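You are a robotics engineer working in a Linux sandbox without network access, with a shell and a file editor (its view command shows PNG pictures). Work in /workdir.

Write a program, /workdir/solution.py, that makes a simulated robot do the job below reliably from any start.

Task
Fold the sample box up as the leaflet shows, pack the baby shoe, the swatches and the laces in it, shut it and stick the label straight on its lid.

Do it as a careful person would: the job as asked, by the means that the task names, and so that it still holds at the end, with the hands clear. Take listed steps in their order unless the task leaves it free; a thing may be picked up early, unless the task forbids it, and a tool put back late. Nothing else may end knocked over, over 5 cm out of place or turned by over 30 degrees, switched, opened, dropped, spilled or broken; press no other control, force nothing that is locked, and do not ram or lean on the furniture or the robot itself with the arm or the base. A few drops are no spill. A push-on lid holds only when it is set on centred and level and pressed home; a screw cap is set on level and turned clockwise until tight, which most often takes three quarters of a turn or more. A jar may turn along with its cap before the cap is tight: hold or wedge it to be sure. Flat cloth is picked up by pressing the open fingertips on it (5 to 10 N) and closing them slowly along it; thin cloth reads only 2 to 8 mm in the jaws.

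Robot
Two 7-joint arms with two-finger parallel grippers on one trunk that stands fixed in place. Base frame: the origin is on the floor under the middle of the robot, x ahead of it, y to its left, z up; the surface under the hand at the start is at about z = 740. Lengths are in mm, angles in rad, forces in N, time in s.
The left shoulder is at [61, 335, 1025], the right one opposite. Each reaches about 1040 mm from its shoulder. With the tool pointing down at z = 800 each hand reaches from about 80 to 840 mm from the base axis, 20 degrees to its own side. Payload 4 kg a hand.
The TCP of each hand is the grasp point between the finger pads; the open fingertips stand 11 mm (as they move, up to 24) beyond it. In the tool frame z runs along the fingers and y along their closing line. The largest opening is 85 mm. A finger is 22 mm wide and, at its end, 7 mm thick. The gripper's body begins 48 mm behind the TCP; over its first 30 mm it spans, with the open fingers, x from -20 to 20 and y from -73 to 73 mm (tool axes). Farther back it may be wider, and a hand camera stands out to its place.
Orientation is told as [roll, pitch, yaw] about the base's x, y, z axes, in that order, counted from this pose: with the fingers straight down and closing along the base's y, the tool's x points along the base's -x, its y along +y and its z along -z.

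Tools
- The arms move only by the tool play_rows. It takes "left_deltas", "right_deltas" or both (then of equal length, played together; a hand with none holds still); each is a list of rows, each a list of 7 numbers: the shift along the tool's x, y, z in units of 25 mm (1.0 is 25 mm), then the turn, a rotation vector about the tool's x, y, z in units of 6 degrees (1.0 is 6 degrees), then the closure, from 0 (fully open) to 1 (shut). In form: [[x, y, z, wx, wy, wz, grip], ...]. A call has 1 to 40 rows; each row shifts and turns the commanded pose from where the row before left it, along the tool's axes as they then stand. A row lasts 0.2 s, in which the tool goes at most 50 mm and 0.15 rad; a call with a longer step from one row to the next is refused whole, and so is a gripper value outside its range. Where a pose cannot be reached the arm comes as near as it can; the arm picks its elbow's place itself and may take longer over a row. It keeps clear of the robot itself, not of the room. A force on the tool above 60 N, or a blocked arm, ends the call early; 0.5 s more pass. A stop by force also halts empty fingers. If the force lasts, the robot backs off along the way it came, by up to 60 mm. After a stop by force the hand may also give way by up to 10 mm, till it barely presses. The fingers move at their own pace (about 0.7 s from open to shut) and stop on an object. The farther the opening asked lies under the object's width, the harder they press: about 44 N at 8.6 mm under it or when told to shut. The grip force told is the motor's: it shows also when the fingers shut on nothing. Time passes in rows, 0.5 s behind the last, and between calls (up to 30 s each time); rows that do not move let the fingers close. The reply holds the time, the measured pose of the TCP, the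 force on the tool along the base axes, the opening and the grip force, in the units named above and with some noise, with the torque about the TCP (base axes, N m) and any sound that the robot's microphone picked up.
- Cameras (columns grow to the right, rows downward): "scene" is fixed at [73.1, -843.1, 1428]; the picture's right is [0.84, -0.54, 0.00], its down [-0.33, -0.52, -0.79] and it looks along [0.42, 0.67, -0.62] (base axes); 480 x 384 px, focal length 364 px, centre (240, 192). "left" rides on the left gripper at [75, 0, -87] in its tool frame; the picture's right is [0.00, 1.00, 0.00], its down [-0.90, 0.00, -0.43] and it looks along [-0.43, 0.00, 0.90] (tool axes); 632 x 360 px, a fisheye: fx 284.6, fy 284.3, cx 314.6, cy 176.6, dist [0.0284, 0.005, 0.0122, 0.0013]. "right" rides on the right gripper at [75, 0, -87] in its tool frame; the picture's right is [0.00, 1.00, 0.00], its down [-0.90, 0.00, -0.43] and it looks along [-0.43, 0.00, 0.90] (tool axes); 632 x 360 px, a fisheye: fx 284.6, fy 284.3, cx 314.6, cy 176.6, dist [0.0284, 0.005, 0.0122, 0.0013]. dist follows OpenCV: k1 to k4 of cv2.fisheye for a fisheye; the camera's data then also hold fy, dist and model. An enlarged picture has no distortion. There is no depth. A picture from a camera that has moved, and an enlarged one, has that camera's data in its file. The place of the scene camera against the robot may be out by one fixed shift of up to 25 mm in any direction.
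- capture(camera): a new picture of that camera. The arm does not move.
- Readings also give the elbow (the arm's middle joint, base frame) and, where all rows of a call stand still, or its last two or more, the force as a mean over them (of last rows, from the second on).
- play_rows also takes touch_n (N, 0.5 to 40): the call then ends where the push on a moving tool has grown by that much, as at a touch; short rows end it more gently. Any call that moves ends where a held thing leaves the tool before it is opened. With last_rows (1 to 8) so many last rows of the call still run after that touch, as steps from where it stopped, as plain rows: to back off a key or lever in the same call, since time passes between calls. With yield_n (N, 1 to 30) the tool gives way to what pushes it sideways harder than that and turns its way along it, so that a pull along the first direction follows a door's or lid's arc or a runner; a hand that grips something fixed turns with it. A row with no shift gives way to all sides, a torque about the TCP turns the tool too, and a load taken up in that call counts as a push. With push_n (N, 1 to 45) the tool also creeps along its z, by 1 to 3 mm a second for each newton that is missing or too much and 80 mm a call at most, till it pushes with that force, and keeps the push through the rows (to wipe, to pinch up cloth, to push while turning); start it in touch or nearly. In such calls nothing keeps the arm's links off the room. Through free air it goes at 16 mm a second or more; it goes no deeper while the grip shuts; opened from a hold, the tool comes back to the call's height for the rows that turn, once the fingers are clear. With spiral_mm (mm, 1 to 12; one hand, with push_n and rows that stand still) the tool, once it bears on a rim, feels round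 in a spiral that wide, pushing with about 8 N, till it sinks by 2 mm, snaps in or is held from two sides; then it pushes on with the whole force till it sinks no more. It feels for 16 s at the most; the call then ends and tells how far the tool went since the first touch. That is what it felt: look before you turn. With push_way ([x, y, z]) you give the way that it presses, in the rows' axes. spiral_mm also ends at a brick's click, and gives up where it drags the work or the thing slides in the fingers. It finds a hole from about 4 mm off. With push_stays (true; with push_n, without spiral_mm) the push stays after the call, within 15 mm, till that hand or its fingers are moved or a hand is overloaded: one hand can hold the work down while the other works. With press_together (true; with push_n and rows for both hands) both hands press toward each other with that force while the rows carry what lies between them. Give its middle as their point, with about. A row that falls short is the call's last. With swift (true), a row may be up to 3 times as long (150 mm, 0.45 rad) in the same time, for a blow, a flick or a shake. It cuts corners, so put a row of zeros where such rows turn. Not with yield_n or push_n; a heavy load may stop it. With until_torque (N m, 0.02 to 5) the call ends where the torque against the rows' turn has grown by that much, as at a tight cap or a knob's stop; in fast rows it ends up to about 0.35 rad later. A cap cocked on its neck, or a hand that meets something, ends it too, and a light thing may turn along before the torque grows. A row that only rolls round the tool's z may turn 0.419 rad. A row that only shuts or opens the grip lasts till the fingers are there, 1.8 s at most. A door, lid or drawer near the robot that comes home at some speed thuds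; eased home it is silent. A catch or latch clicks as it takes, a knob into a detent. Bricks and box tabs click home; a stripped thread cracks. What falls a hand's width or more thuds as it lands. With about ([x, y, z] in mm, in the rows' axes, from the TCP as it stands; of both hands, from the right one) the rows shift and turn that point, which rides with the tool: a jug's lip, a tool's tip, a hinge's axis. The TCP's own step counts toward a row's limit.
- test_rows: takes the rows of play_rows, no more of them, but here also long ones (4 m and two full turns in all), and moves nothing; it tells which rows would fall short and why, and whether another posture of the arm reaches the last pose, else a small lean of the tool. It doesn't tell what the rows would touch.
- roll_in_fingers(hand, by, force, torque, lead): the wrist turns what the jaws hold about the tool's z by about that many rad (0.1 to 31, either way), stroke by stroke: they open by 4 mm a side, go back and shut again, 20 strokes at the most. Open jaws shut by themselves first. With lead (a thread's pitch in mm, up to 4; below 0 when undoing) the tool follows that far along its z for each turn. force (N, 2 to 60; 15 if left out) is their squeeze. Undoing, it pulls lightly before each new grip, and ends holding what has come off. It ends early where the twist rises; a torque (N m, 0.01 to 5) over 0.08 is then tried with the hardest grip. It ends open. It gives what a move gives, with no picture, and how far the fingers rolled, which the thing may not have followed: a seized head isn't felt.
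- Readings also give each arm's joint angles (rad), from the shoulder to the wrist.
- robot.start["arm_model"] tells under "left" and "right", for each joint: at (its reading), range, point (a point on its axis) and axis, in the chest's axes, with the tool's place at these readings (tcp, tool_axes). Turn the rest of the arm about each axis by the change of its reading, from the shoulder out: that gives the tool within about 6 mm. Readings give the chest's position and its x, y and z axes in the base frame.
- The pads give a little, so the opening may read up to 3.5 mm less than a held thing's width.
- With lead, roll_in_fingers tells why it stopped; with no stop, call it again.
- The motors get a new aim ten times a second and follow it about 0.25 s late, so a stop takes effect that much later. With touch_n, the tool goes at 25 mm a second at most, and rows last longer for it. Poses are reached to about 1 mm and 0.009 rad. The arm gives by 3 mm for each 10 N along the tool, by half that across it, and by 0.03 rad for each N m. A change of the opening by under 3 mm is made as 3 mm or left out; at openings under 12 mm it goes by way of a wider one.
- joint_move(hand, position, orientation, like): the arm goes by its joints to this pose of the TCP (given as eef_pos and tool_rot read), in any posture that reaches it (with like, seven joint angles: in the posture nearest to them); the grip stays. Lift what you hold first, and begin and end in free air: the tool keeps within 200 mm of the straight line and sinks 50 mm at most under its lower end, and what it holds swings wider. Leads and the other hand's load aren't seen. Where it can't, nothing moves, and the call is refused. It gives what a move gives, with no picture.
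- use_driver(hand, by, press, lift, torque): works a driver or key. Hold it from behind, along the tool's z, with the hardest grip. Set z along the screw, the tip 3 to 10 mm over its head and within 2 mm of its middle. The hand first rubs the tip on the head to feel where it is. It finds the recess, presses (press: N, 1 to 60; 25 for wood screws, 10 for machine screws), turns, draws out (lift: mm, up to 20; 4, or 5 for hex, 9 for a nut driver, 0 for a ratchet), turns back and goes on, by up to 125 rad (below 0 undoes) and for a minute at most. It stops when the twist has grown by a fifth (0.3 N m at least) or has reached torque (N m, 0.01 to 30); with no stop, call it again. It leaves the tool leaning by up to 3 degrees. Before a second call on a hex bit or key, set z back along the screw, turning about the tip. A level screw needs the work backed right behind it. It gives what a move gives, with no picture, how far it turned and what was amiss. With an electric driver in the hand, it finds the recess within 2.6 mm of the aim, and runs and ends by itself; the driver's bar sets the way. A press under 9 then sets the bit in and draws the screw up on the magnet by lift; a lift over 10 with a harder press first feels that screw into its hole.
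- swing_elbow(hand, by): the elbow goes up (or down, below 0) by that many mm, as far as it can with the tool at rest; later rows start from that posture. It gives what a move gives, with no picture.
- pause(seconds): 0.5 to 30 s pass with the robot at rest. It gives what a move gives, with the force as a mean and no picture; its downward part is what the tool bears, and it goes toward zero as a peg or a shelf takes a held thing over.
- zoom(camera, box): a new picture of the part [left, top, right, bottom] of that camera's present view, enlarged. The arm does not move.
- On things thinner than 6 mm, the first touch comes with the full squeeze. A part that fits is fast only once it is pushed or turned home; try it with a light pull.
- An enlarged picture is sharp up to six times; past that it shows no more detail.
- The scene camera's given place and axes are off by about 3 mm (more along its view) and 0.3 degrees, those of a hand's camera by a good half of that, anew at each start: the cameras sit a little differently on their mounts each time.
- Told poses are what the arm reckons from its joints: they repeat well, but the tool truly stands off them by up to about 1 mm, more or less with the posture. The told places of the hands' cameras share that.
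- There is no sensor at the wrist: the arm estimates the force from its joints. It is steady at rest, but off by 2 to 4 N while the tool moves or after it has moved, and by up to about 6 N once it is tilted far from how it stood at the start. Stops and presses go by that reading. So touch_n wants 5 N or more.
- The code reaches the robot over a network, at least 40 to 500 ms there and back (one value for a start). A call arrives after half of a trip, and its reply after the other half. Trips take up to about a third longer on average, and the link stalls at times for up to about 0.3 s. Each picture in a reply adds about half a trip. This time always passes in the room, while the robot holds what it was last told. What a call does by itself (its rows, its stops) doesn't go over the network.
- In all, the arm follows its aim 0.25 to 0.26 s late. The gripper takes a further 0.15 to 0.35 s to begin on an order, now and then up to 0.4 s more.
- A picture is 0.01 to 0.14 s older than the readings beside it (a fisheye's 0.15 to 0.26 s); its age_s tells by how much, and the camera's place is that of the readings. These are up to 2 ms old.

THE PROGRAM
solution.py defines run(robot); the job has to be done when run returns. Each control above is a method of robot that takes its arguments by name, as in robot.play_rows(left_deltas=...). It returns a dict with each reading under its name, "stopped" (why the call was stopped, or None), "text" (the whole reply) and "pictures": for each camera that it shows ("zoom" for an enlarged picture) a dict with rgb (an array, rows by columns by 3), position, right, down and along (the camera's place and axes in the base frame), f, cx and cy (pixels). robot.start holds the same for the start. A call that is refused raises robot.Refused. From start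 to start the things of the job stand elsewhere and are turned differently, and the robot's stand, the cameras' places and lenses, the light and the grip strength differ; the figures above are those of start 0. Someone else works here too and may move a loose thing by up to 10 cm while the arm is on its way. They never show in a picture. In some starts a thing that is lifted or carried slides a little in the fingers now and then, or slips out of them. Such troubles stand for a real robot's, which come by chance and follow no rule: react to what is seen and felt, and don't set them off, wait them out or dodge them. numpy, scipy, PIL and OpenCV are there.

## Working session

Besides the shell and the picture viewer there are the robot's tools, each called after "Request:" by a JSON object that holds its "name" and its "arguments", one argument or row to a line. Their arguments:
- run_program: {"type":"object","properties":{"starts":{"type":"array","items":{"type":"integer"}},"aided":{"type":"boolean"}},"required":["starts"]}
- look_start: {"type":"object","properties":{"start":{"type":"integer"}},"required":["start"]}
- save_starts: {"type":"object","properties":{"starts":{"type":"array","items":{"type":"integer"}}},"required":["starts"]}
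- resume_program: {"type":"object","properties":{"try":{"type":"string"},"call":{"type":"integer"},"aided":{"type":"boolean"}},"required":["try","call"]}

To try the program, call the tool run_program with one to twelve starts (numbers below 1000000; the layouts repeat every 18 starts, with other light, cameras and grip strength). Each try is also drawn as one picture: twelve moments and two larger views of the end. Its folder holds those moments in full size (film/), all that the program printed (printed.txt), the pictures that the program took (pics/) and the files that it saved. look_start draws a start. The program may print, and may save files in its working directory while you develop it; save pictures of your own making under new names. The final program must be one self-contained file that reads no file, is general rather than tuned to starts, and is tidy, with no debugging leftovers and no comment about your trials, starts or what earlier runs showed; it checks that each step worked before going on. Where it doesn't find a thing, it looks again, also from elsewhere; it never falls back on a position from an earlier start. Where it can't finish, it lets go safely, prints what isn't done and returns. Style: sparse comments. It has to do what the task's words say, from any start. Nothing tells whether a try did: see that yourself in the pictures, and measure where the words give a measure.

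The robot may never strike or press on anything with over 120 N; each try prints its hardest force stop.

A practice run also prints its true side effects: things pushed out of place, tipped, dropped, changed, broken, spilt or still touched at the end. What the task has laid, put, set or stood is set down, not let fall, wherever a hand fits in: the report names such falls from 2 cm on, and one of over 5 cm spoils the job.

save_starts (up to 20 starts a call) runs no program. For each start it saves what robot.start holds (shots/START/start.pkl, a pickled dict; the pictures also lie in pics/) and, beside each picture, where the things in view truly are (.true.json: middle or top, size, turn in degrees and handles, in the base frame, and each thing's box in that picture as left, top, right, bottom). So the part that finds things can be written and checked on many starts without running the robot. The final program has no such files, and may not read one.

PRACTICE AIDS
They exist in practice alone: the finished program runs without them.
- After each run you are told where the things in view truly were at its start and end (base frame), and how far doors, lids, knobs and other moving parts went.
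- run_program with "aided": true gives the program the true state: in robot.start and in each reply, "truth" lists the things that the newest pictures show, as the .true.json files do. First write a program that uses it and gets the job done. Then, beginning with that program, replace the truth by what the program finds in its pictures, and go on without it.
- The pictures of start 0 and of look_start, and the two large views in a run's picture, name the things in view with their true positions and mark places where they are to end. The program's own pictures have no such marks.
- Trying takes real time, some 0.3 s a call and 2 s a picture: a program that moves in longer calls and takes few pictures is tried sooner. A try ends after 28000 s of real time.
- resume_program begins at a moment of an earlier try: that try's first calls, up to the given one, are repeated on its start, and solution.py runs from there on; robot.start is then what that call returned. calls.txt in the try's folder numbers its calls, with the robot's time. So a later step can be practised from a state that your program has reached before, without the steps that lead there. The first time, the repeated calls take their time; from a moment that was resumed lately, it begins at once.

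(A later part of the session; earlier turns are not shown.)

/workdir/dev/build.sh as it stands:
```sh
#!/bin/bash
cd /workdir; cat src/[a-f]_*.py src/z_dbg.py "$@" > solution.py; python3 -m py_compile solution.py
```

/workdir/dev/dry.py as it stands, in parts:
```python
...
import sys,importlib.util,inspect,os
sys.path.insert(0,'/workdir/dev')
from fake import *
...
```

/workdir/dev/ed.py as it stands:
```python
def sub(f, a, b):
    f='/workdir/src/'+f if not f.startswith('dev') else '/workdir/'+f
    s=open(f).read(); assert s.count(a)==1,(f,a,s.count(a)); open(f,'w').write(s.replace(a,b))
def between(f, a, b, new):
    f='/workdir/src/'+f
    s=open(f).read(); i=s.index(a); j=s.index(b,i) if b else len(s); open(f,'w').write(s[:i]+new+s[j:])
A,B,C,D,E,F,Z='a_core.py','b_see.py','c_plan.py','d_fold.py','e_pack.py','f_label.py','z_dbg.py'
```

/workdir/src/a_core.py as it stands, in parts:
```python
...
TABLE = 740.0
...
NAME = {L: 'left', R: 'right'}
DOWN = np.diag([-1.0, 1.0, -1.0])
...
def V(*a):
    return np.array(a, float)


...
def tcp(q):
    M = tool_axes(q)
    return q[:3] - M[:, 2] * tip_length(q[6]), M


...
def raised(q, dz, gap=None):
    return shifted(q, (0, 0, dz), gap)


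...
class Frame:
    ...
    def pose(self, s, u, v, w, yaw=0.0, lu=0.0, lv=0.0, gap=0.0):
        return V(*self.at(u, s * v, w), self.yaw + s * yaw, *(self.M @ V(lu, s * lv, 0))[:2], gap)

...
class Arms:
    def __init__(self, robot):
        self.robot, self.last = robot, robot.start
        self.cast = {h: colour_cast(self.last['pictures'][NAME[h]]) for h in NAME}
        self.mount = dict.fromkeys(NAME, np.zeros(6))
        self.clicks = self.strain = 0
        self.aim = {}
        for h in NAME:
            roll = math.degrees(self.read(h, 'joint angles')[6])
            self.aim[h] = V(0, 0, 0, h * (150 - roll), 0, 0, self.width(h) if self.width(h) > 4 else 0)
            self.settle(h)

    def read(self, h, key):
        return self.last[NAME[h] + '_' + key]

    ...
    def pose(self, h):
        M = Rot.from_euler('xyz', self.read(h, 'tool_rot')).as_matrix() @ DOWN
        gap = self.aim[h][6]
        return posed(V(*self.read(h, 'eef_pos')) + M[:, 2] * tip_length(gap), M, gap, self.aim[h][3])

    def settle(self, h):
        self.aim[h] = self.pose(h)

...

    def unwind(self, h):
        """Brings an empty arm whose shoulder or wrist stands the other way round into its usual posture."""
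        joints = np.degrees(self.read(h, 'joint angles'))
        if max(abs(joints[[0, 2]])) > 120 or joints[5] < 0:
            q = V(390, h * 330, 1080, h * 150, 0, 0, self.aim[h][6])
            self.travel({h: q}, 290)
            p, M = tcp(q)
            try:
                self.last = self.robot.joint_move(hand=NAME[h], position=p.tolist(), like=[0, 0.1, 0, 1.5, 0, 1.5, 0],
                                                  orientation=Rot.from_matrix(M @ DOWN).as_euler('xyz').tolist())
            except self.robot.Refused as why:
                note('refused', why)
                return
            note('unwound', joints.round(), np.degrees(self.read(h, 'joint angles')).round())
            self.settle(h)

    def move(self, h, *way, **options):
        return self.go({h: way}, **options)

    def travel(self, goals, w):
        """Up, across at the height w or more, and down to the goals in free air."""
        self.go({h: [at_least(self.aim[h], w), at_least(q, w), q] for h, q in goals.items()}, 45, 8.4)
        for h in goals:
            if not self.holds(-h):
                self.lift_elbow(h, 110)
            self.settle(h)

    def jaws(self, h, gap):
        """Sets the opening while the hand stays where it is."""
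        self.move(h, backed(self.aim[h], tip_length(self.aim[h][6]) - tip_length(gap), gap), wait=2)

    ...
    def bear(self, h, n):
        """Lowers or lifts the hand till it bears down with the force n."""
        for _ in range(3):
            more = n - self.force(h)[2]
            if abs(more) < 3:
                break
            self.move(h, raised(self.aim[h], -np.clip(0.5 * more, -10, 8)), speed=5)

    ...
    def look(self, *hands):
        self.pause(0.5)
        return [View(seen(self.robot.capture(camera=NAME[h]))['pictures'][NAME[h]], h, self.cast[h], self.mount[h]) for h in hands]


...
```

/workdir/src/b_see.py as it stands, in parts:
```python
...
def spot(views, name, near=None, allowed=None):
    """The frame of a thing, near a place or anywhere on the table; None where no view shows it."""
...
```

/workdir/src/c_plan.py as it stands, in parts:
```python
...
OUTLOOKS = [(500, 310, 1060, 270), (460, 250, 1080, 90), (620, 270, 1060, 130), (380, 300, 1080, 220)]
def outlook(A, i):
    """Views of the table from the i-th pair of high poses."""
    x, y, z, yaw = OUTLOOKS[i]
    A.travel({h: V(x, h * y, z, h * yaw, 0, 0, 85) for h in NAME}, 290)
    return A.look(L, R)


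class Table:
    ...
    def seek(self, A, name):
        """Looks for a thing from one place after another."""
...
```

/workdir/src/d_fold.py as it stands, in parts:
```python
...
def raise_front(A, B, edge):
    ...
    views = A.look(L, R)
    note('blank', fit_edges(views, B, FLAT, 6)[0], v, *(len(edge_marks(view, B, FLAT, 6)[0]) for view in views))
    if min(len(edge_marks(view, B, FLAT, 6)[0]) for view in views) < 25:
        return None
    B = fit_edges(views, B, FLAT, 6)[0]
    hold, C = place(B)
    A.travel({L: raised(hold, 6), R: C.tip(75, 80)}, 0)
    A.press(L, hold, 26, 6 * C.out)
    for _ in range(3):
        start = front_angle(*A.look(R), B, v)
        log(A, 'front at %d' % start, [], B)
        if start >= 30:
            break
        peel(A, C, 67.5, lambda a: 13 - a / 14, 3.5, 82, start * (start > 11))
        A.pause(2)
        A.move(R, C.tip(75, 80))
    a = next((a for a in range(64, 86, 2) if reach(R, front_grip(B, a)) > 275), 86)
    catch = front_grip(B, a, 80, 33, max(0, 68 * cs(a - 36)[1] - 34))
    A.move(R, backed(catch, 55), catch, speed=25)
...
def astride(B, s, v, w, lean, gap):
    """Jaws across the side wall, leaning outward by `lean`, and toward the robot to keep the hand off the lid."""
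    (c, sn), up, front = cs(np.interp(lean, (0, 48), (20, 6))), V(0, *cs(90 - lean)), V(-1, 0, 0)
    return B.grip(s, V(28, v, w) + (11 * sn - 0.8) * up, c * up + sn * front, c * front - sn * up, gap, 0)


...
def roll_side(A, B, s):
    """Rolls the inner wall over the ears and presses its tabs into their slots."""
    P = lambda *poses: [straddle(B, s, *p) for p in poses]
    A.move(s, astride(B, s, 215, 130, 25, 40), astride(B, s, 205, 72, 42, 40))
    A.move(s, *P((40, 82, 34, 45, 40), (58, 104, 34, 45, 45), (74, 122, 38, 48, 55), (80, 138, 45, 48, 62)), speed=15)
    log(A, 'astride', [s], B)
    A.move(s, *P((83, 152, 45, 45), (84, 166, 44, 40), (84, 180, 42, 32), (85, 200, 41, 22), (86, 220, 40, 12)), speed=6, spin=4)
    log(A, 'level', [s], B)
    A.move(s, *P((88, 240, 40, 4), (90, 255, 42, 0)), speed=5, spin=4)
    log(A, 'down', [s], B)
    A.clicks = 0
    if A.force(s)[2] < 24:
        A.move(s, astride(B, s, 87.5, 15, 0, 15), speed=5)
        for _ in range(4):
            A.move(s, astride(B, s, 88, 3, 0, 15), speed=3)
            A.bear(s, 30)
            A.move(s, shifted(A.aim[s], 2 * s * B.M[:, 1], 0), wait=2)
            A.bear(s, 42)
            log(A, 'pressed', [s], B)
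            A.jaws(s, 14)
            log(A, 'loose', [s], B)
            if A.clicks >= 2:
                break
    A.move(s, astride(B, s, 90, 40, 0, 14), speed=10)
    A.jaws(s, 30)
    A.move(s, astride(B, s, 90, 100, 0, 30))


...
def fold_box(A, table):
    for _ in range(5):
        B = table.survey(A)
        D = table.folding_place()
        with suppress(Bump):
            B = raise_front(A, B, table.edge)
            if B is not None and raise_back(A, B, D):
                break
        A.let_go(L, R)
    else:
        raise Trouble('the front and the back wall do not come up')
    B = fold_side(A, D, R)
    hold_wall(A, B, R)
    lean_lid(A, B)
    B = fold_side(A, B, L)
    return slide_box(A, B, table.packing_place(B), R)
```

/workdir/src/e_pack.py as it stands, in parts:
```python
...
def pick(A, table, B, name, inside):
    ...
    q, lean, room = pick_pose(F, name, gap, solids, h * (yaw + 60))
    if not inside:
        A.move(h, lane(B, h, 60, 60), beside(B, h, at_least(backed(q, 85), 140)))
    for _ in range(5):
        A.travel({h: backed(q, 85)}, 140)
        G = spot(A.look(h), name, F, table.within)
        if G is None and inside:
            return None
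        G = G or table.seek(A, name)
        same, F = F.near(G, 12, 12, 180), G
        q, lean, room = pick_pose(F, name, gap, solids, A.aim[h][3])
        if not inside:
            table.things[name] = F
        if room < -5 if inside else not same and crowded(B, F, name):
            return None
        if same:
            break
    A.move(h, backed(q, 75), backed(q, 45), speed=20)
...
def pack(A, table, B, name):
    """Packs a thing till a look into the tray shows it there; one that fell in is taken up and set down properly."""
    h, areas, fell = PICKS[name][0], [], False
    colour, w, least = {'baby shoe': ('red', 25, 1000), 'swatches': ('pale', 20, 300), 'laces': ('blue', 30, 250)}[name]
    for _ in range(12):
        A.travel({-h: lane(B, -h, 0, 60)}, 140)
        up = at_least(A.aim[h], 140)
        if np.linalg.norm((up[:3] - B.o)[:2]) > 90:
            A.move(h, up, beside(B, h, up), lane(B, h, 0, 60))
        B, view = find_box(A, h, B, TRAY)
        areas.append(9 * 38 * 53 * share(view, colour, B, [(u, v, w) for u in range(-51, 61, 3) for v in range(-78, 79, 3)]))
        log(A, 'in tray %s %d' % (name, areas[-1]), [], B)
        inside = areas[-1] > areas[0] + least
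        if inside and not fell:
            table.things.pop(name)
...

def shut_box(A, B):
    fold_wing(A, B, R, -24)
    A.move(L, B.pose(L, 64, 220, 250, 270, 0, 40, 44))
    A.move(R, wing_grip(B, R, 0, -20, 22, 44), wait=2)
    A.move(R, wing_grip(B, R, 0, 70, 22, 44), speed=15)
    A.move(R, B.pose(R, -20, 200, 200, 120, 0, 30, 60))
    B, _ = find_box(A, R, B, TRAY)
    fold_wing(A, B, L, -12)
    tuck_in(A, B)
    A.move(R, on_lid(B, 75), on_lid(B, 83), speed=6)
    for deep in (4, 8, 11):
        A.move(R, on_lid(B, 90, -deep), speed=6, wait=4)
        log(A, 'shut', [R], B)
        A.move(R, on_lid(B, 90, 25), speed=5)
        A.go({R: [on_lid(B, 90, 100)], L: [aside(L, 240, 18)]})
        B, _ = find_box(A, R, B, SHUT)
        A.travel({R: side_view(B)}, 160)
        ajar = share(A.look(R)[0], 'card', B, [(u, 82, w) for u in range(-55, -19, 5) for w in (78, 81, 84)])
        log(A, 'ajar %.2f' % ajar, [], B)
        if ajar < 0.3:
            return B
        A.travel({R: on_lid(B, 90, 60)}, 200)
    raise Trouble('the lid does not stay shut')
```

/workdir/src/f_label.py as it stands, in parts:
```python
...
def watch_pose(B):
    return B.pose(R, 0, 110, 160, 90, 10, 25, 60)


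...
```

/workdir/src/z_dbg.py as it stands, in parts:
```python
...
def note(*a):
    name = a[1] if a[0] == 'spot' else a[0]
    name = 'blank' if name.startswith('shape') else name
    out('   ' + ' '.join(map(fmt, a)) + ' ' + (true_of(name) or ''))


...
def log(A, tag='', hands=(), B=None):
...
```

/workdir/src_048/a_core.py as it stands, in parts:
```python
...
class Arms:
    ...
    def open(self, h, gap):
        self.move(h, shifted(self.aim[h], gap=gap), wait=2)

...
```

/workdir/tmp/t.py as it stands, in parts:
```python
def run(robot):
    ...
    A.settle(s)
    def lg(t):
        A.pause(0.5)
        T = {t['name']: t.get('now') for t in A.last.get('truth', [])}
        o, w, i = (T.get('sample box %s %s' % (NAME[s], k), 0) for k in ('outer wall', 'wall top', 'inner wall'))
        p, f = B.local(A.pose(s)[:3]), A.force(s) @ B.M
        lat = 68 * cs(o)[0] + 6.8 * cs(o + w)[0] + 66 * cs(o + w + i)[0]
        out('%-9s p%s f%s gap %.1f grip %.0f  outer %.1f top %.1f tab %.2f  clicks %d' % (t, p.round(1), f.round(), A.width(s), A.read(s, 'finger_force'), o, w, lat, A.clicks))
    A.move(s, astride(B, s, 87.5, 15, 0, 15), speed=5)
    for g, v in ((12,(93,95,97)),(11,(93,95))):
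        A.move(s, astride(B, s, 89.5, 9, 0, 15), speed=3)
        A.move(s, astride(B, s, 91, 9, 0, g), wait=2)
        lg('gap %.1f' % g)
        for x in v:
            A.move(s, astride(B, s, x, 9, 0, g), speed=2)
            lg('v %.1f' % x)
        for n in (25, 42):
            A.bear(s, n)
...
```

```bash
cd /workdir; cp -r src tmp/src_before_fix; python3 - <<'PY'
import sys; sys.path.insert(0,'/workdir/dev')
from ed import *
def rep(f,a,b,new):
    s=open(f).read(); i=s.index(a); j=s.index(b,i); open(f,'w').write(s[:i]+new+s[j:])
rep(A,"    def unwind(self, h):","    def move(self, h,",'''    def unwind(self):
        """Brings empty arms whose shoulder or wrist stands the other way round into their usual posture."""
        for h in NAME:
            if max(abs(np.degrees(self.read(h, 'joint angles'))[[0, 2, 4]])) < 110:
                continue
            note('unwind', np.degrees(self.read(h, 'joint angles')).round())
            q = V(390, h * 330, 1080, self.aim[h][3], 0, 0, self.aim[h][6])
            with suppress(Bump):
                self.travel({h: q}, 290)
            if self.pose(h)[2] > TABLE + 250:
                q[3] = h * 150
                p, M = tcp(q)
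                with suppress(self.robot.Refused):
                    self.last = self.robot.joint_move(hand=NAME[h], position=p.tolist(), like=[0, 0.1, 0, 1.5, 0, 1.5, 0],
                                                      orientation=Rot.from_matrix(M @ DOWN).as_euler('xyz').tolist())
                    self.aim[h] = q
                self.settle(h)
            note('unwound', np.degrees(self.read(h, 'joint angles')).round())

''')
sub(C,'''    x, y, z, yaw = OUTLOOKS[i]
    A.travel(''','''    x, y, z, yaw = OUTLOOKS[i]
    A.unwind()
    A.travel(''')
sub(C,'''        for h in NAME:
            A.unwind(h)
''','')
rep(D,"        A.move(s, astride(B, s, 87.5, 15, 0, 15), speed=5)\n        for _ in range(4):","    A.move(s, astride(B, s, 90, 40, 0, 14), speed=10)",'''        # The inner finger lays the wall against the ears; a firm grip would take up the push that is meant for the tabs.
        for v, gap in ((97, 12), (95, 11), (98, 12), (90, 10)):
            A.move(s, astride(B, s, 87.5, 15, 0, 15), astride(B, s, 89.5, 9, 0, 15), speed=4)
            A.move(s, astride(B, s, 91, 9, 0, gap), wait=2)
            A.move(s, astride(B, s, v, 9, 0, gap), speed=2)
            A.bear(s, 25)
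            A.bear(s, 42)
            log(A, 'pressed', [s], B)
            A.jaws(s, 15)
            log(A, 'loose', [s], B)
            if A.clicks >= 2:
                break
''')
sub(D,"    A.move(s, astride(B, s, 90, 40, 0, 14), speed=10)","    A.move(s, astride(B, s, 90, 40, 0, 15), speed=10)")
sub(D,'''    for _ in range(3):
        try:
            roll_side''','''    for _ in range(5):
        try:
            roll_side''')
sub(E,'''        G = G or table.seek(A, name)
''','''        if G is None:
            A.move(h, raised(A.aim[h], 130))
            G = spot(A.look(h), name, F, table.within) or table.seek(A, name)
''')
sub(E,'''    for _ in range(12):
        A.travel({-h''','''    for _ in range(12):
        A.unwind()
        A.travel({-h''')
sub(E,'''def shut_box(A, B):
''','''def shut_box(A, B):
    A.unwind()
''')
sub(F,'''    for _ in range(3):
        A.travel({R: watch_pose(B)}, 160)''','''    for _ in range(3):
        A.unwind()
        A.travel({R: watch_pose(B)}, 160)''')
PY
dev/build.sh; cd dev; NEAR=12 OMP_NUM_THREADS=1 python3 dry.py 0 2 2>&1 | tail -5; cd ..; grep -h -E '^(wall held|set|ajar|shut|gripped)' runs/072_start43[0-3]/log.txt | sed -E 's/.*^(\S+)//' | grep -o -E '^\S+|j-?[0-9]+,-?[0-9]+,-?[0-9]+\|-?[0-9]+,-?[0-9]+,-?[0-9]+' | tr '\n' ' ' | fold -w 200
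```

```text
== 0 t481 calls 189 [[460, -130, 0, 15, 300, 613], [390, -140, -12, 18, 291, 655]] psi 75 [[-222, 0, 32], [-14, 0, 35], [-14, 0, 35], [52, 0, 49]]
== 2 t481 calls 189 [[460, -10, 0, 3, 316, 611], [460, 10, 0, 30, 292, 616]] psi 80 [[-231, 0, 58], [-74, 0, 37], [-74, 0, 17], [134, 12, 60]]
j40,42,-3|2,46,134 j-24,57,-7|-63,86,-33 j24,35,21|-25,30,-16 j56,47,0|17,38,23 j6,51,-11|12,46,99 j38,51,-24|26,46,109 j-32,47,-32|39,39,160 j13,41,-32|37,35,106 j50,39,1|-10,41,-39 j16,31,-14|14,32,
140 j-9,54,-13|-84,70,-21 j16,41,24|-2,40,26 j54,41,12|17,37,25 j-3,50,0|0,45,120 j31,41,-11|14,32,120 j13,33,13|-30,13,103 j45,45,-3|4,42,134 j38,30,3|-13,32,-30 j51,42,52|134,-49,26 j0,58,-10|-85,72
,-34 j15,36,44|128,-32,-150 j60,34,36|132,-15,-87 j11,48,30|146,-44,20 j50,36,23|145,-24,-11 j4,59,-53|49,66,139 j-29,55,-20|-90,63,-15 j16,34,7|-10,28,100 j54,44,18|-7,31,54 j6,46,-5|6,38,156 j38,48,
-8|8,43,130 j15,33,2|-6,12,93 j28,44,-13|14,40,130 j55,40,24|-30,46,-16 Traceback (most recent call last):
  File "<stdin>", line 5, in <module>
  File "<stdin>", line 4, in rep
FileNotFoundError: [Errno 2] No such file or directory: 'a_core.py'
```

```bash
cd /workdir; cat dev/ed.py; diff -r src tmp/src_before_fix && echo same
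```

```text
def sub(f, a, b):
    f='/workdir/src/'+f if not f.startswith('dev') else '/workdir/'+f
    s=open(f).read(); assert s.count(a)==1,(f,a,s.count(a)); open(f,'w').write(s.replace(a,b))
def between(f, a, b, new):
    f='/workdir/src/'+f
    s=open(f).read(); i=s.index(a); j=s.index(b,i) if b else len(s); open(f,'w').write(s[:i]+new+s[j:])
A,B,C,D,E,F,Z='a_core.py','b_see.py','c_plan.py','d_fold.py','e_pack.py','f_label.py','z_dbg.py'
same
```

```bash
cd /workdir; python3 - <<'PY'
import sys; sys.path.insert(0,'/workdir/dev')
from ed import *
rep=between
rep(A,"    def unwind(self, h):","    def move(self, h,",'''    def unwind(self):
        """Brings empty arms whose shoulder or wrist stands the other way round into their usual posture."""
        for h in NAME:
            if max(abs(np.degrees(self.read(h, 'joint angles'))[[0, 2, 4]])) < 110:
                continue
            note('unwind', np.degrees(self.read(h, 'joint angles')).round())
            q = V(390, h * 330, 1080, self.aim[h][3], 0, 0, self.aim[h][6])
            with suppress(Bump):
                self.travel({h: q}, 290)
            if self.pose(h)[2] > TABLE + 250:
                q[3] = h * 150
                p, M = tcp(q)
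                with suppress(self.robot.Refused):
                    self.last = self.robot.joint_move(hand=NAME[h], position=p.tolist(), like=[0, 0.1, 0, 1.5, 0, 1.5, 0],
                                                      orientation=Rot.from_matrix(M @ DOWN).as_euler('xyz').tolist())
                    self.aim[h] = q
                self.settle(h)
            note('unwound', np.degrees(self.read(h, 'joint angles')).round())

''')
sub(C,'''    x, y, z, yaw = OUTLOOKS[i]
    A.travel(''','''    x, y, z, yaw = OUTLOOKS[i]
    A.unwind()
    A.travel(''')
sub(C,'''        for h in NAME:
            A.unwind(h)
''','')
rep(D,"        A.move(s, astride(B, s, 87.5, 15, 0, 15), speed=5)\n        for _ in range(4):","    A.move(s, astride(B, s, 90, 40, 0, 14), speed=10)",'''        # The inner finger lays the wall against the ears; a firm grip would take up the push that is meant for the tabs.
        for v, gap in ((97, 12), (95, 11), (98, 12), (90, 10)):
            A.move(s, astride(B, s, 87.5, 15, 0, 15), astride(B, s, 89.5, 9, 0, 15), speed=4)
            A.move(s, astride(B, s, 91, 9, 0, gap), wait=2)
            A.move(s, astride(B, s, v, 9, 0, gap), speed=2)
            A.bear(s, 25)
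            A.bear(s, 42)
            log(A, 'pressed', [s], B)
            A.jaws(s, 15)
            log(A, 'loose', [s], B)
            if A.clicks >= 2:
                break
''')
sub(D,"    A.move(s, astride(B, s, 90, 40, 0, 14), speed=10)","    A.move(s, astride(B, s, 90, 40, 0, 15), speed=10)")
sub(D,'''    for _ in range(3):
        try:
            roll_side''','''    for _ in range(5):
        try:
            roll_side''')
sub(E,'''        G = G or table.seek(A, name)
''','''        if G is None:
            A.move(h, raised(A.aim[h], 130))
            G = spot(A.look(h), name, F, table.within) or table.seek(A, name)
''')
sub(E,'''    for _ in range(12):
        A.travel({-h''','''    for _ in range(12):
        A.unwind()
        A.travel({-h''')
sub(E,'''def shut_box(A, B):
''','''def shut_box(A, B):
    A.unwind()
''')
sub(F,'''    for _ in range(3):
        A.travel({R: watch_pose(B)}, 160)''','''    for _ in range(3):
        A.unwind()
        A.travel({R: watch_pose(B)}, 160)''')
PY
dev/build.sh; cd dev; NEAR=12 OMP_NUM_THREADS=1 python3 dry.py 0 2 2>&1 | tail -5; cd ..; for d in runs/072_start*; do echo $d $(grep -o -E 'j-?[0-9]+,-?[0-9]+,-?[0-9]+\|-?[0-9]+,-?[0-9]+,-?[0-9]+' $d/log.txt | awk -F'[j,|]' '{if ($5>110||$5<-110) n++} END{print n+0}'); done
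```

```text
== 0 t482 calls 189 [[460, -130, 0, 15, 300, 613], [390, -140, -12, 18, 291, 655]] psi 75 [[-222, 0, 32], [-14, 0, 35], [-14, 0, 35], [52, 0, 49]]
== 2 t482 calls 189 [[460, -10, 0, 3, 316, 611], [460, 10, 0, 30, 292, 616]] psi 80 [[-231, 0, 58], [-74, 0, 37], [-74, 0, 17], [134, 12, 60]]
runs/072_start427 6
runs/072_start428 0
runs/072_start429 0
runs/072_start430 0
runs/072_start431 0
runs/072_start432 6
runs/072_start433 0
runs/072_start434 0
runs/072_start435 0
runs/072_start436 0
runs/072_start437 1
runs/072_start438 1
```

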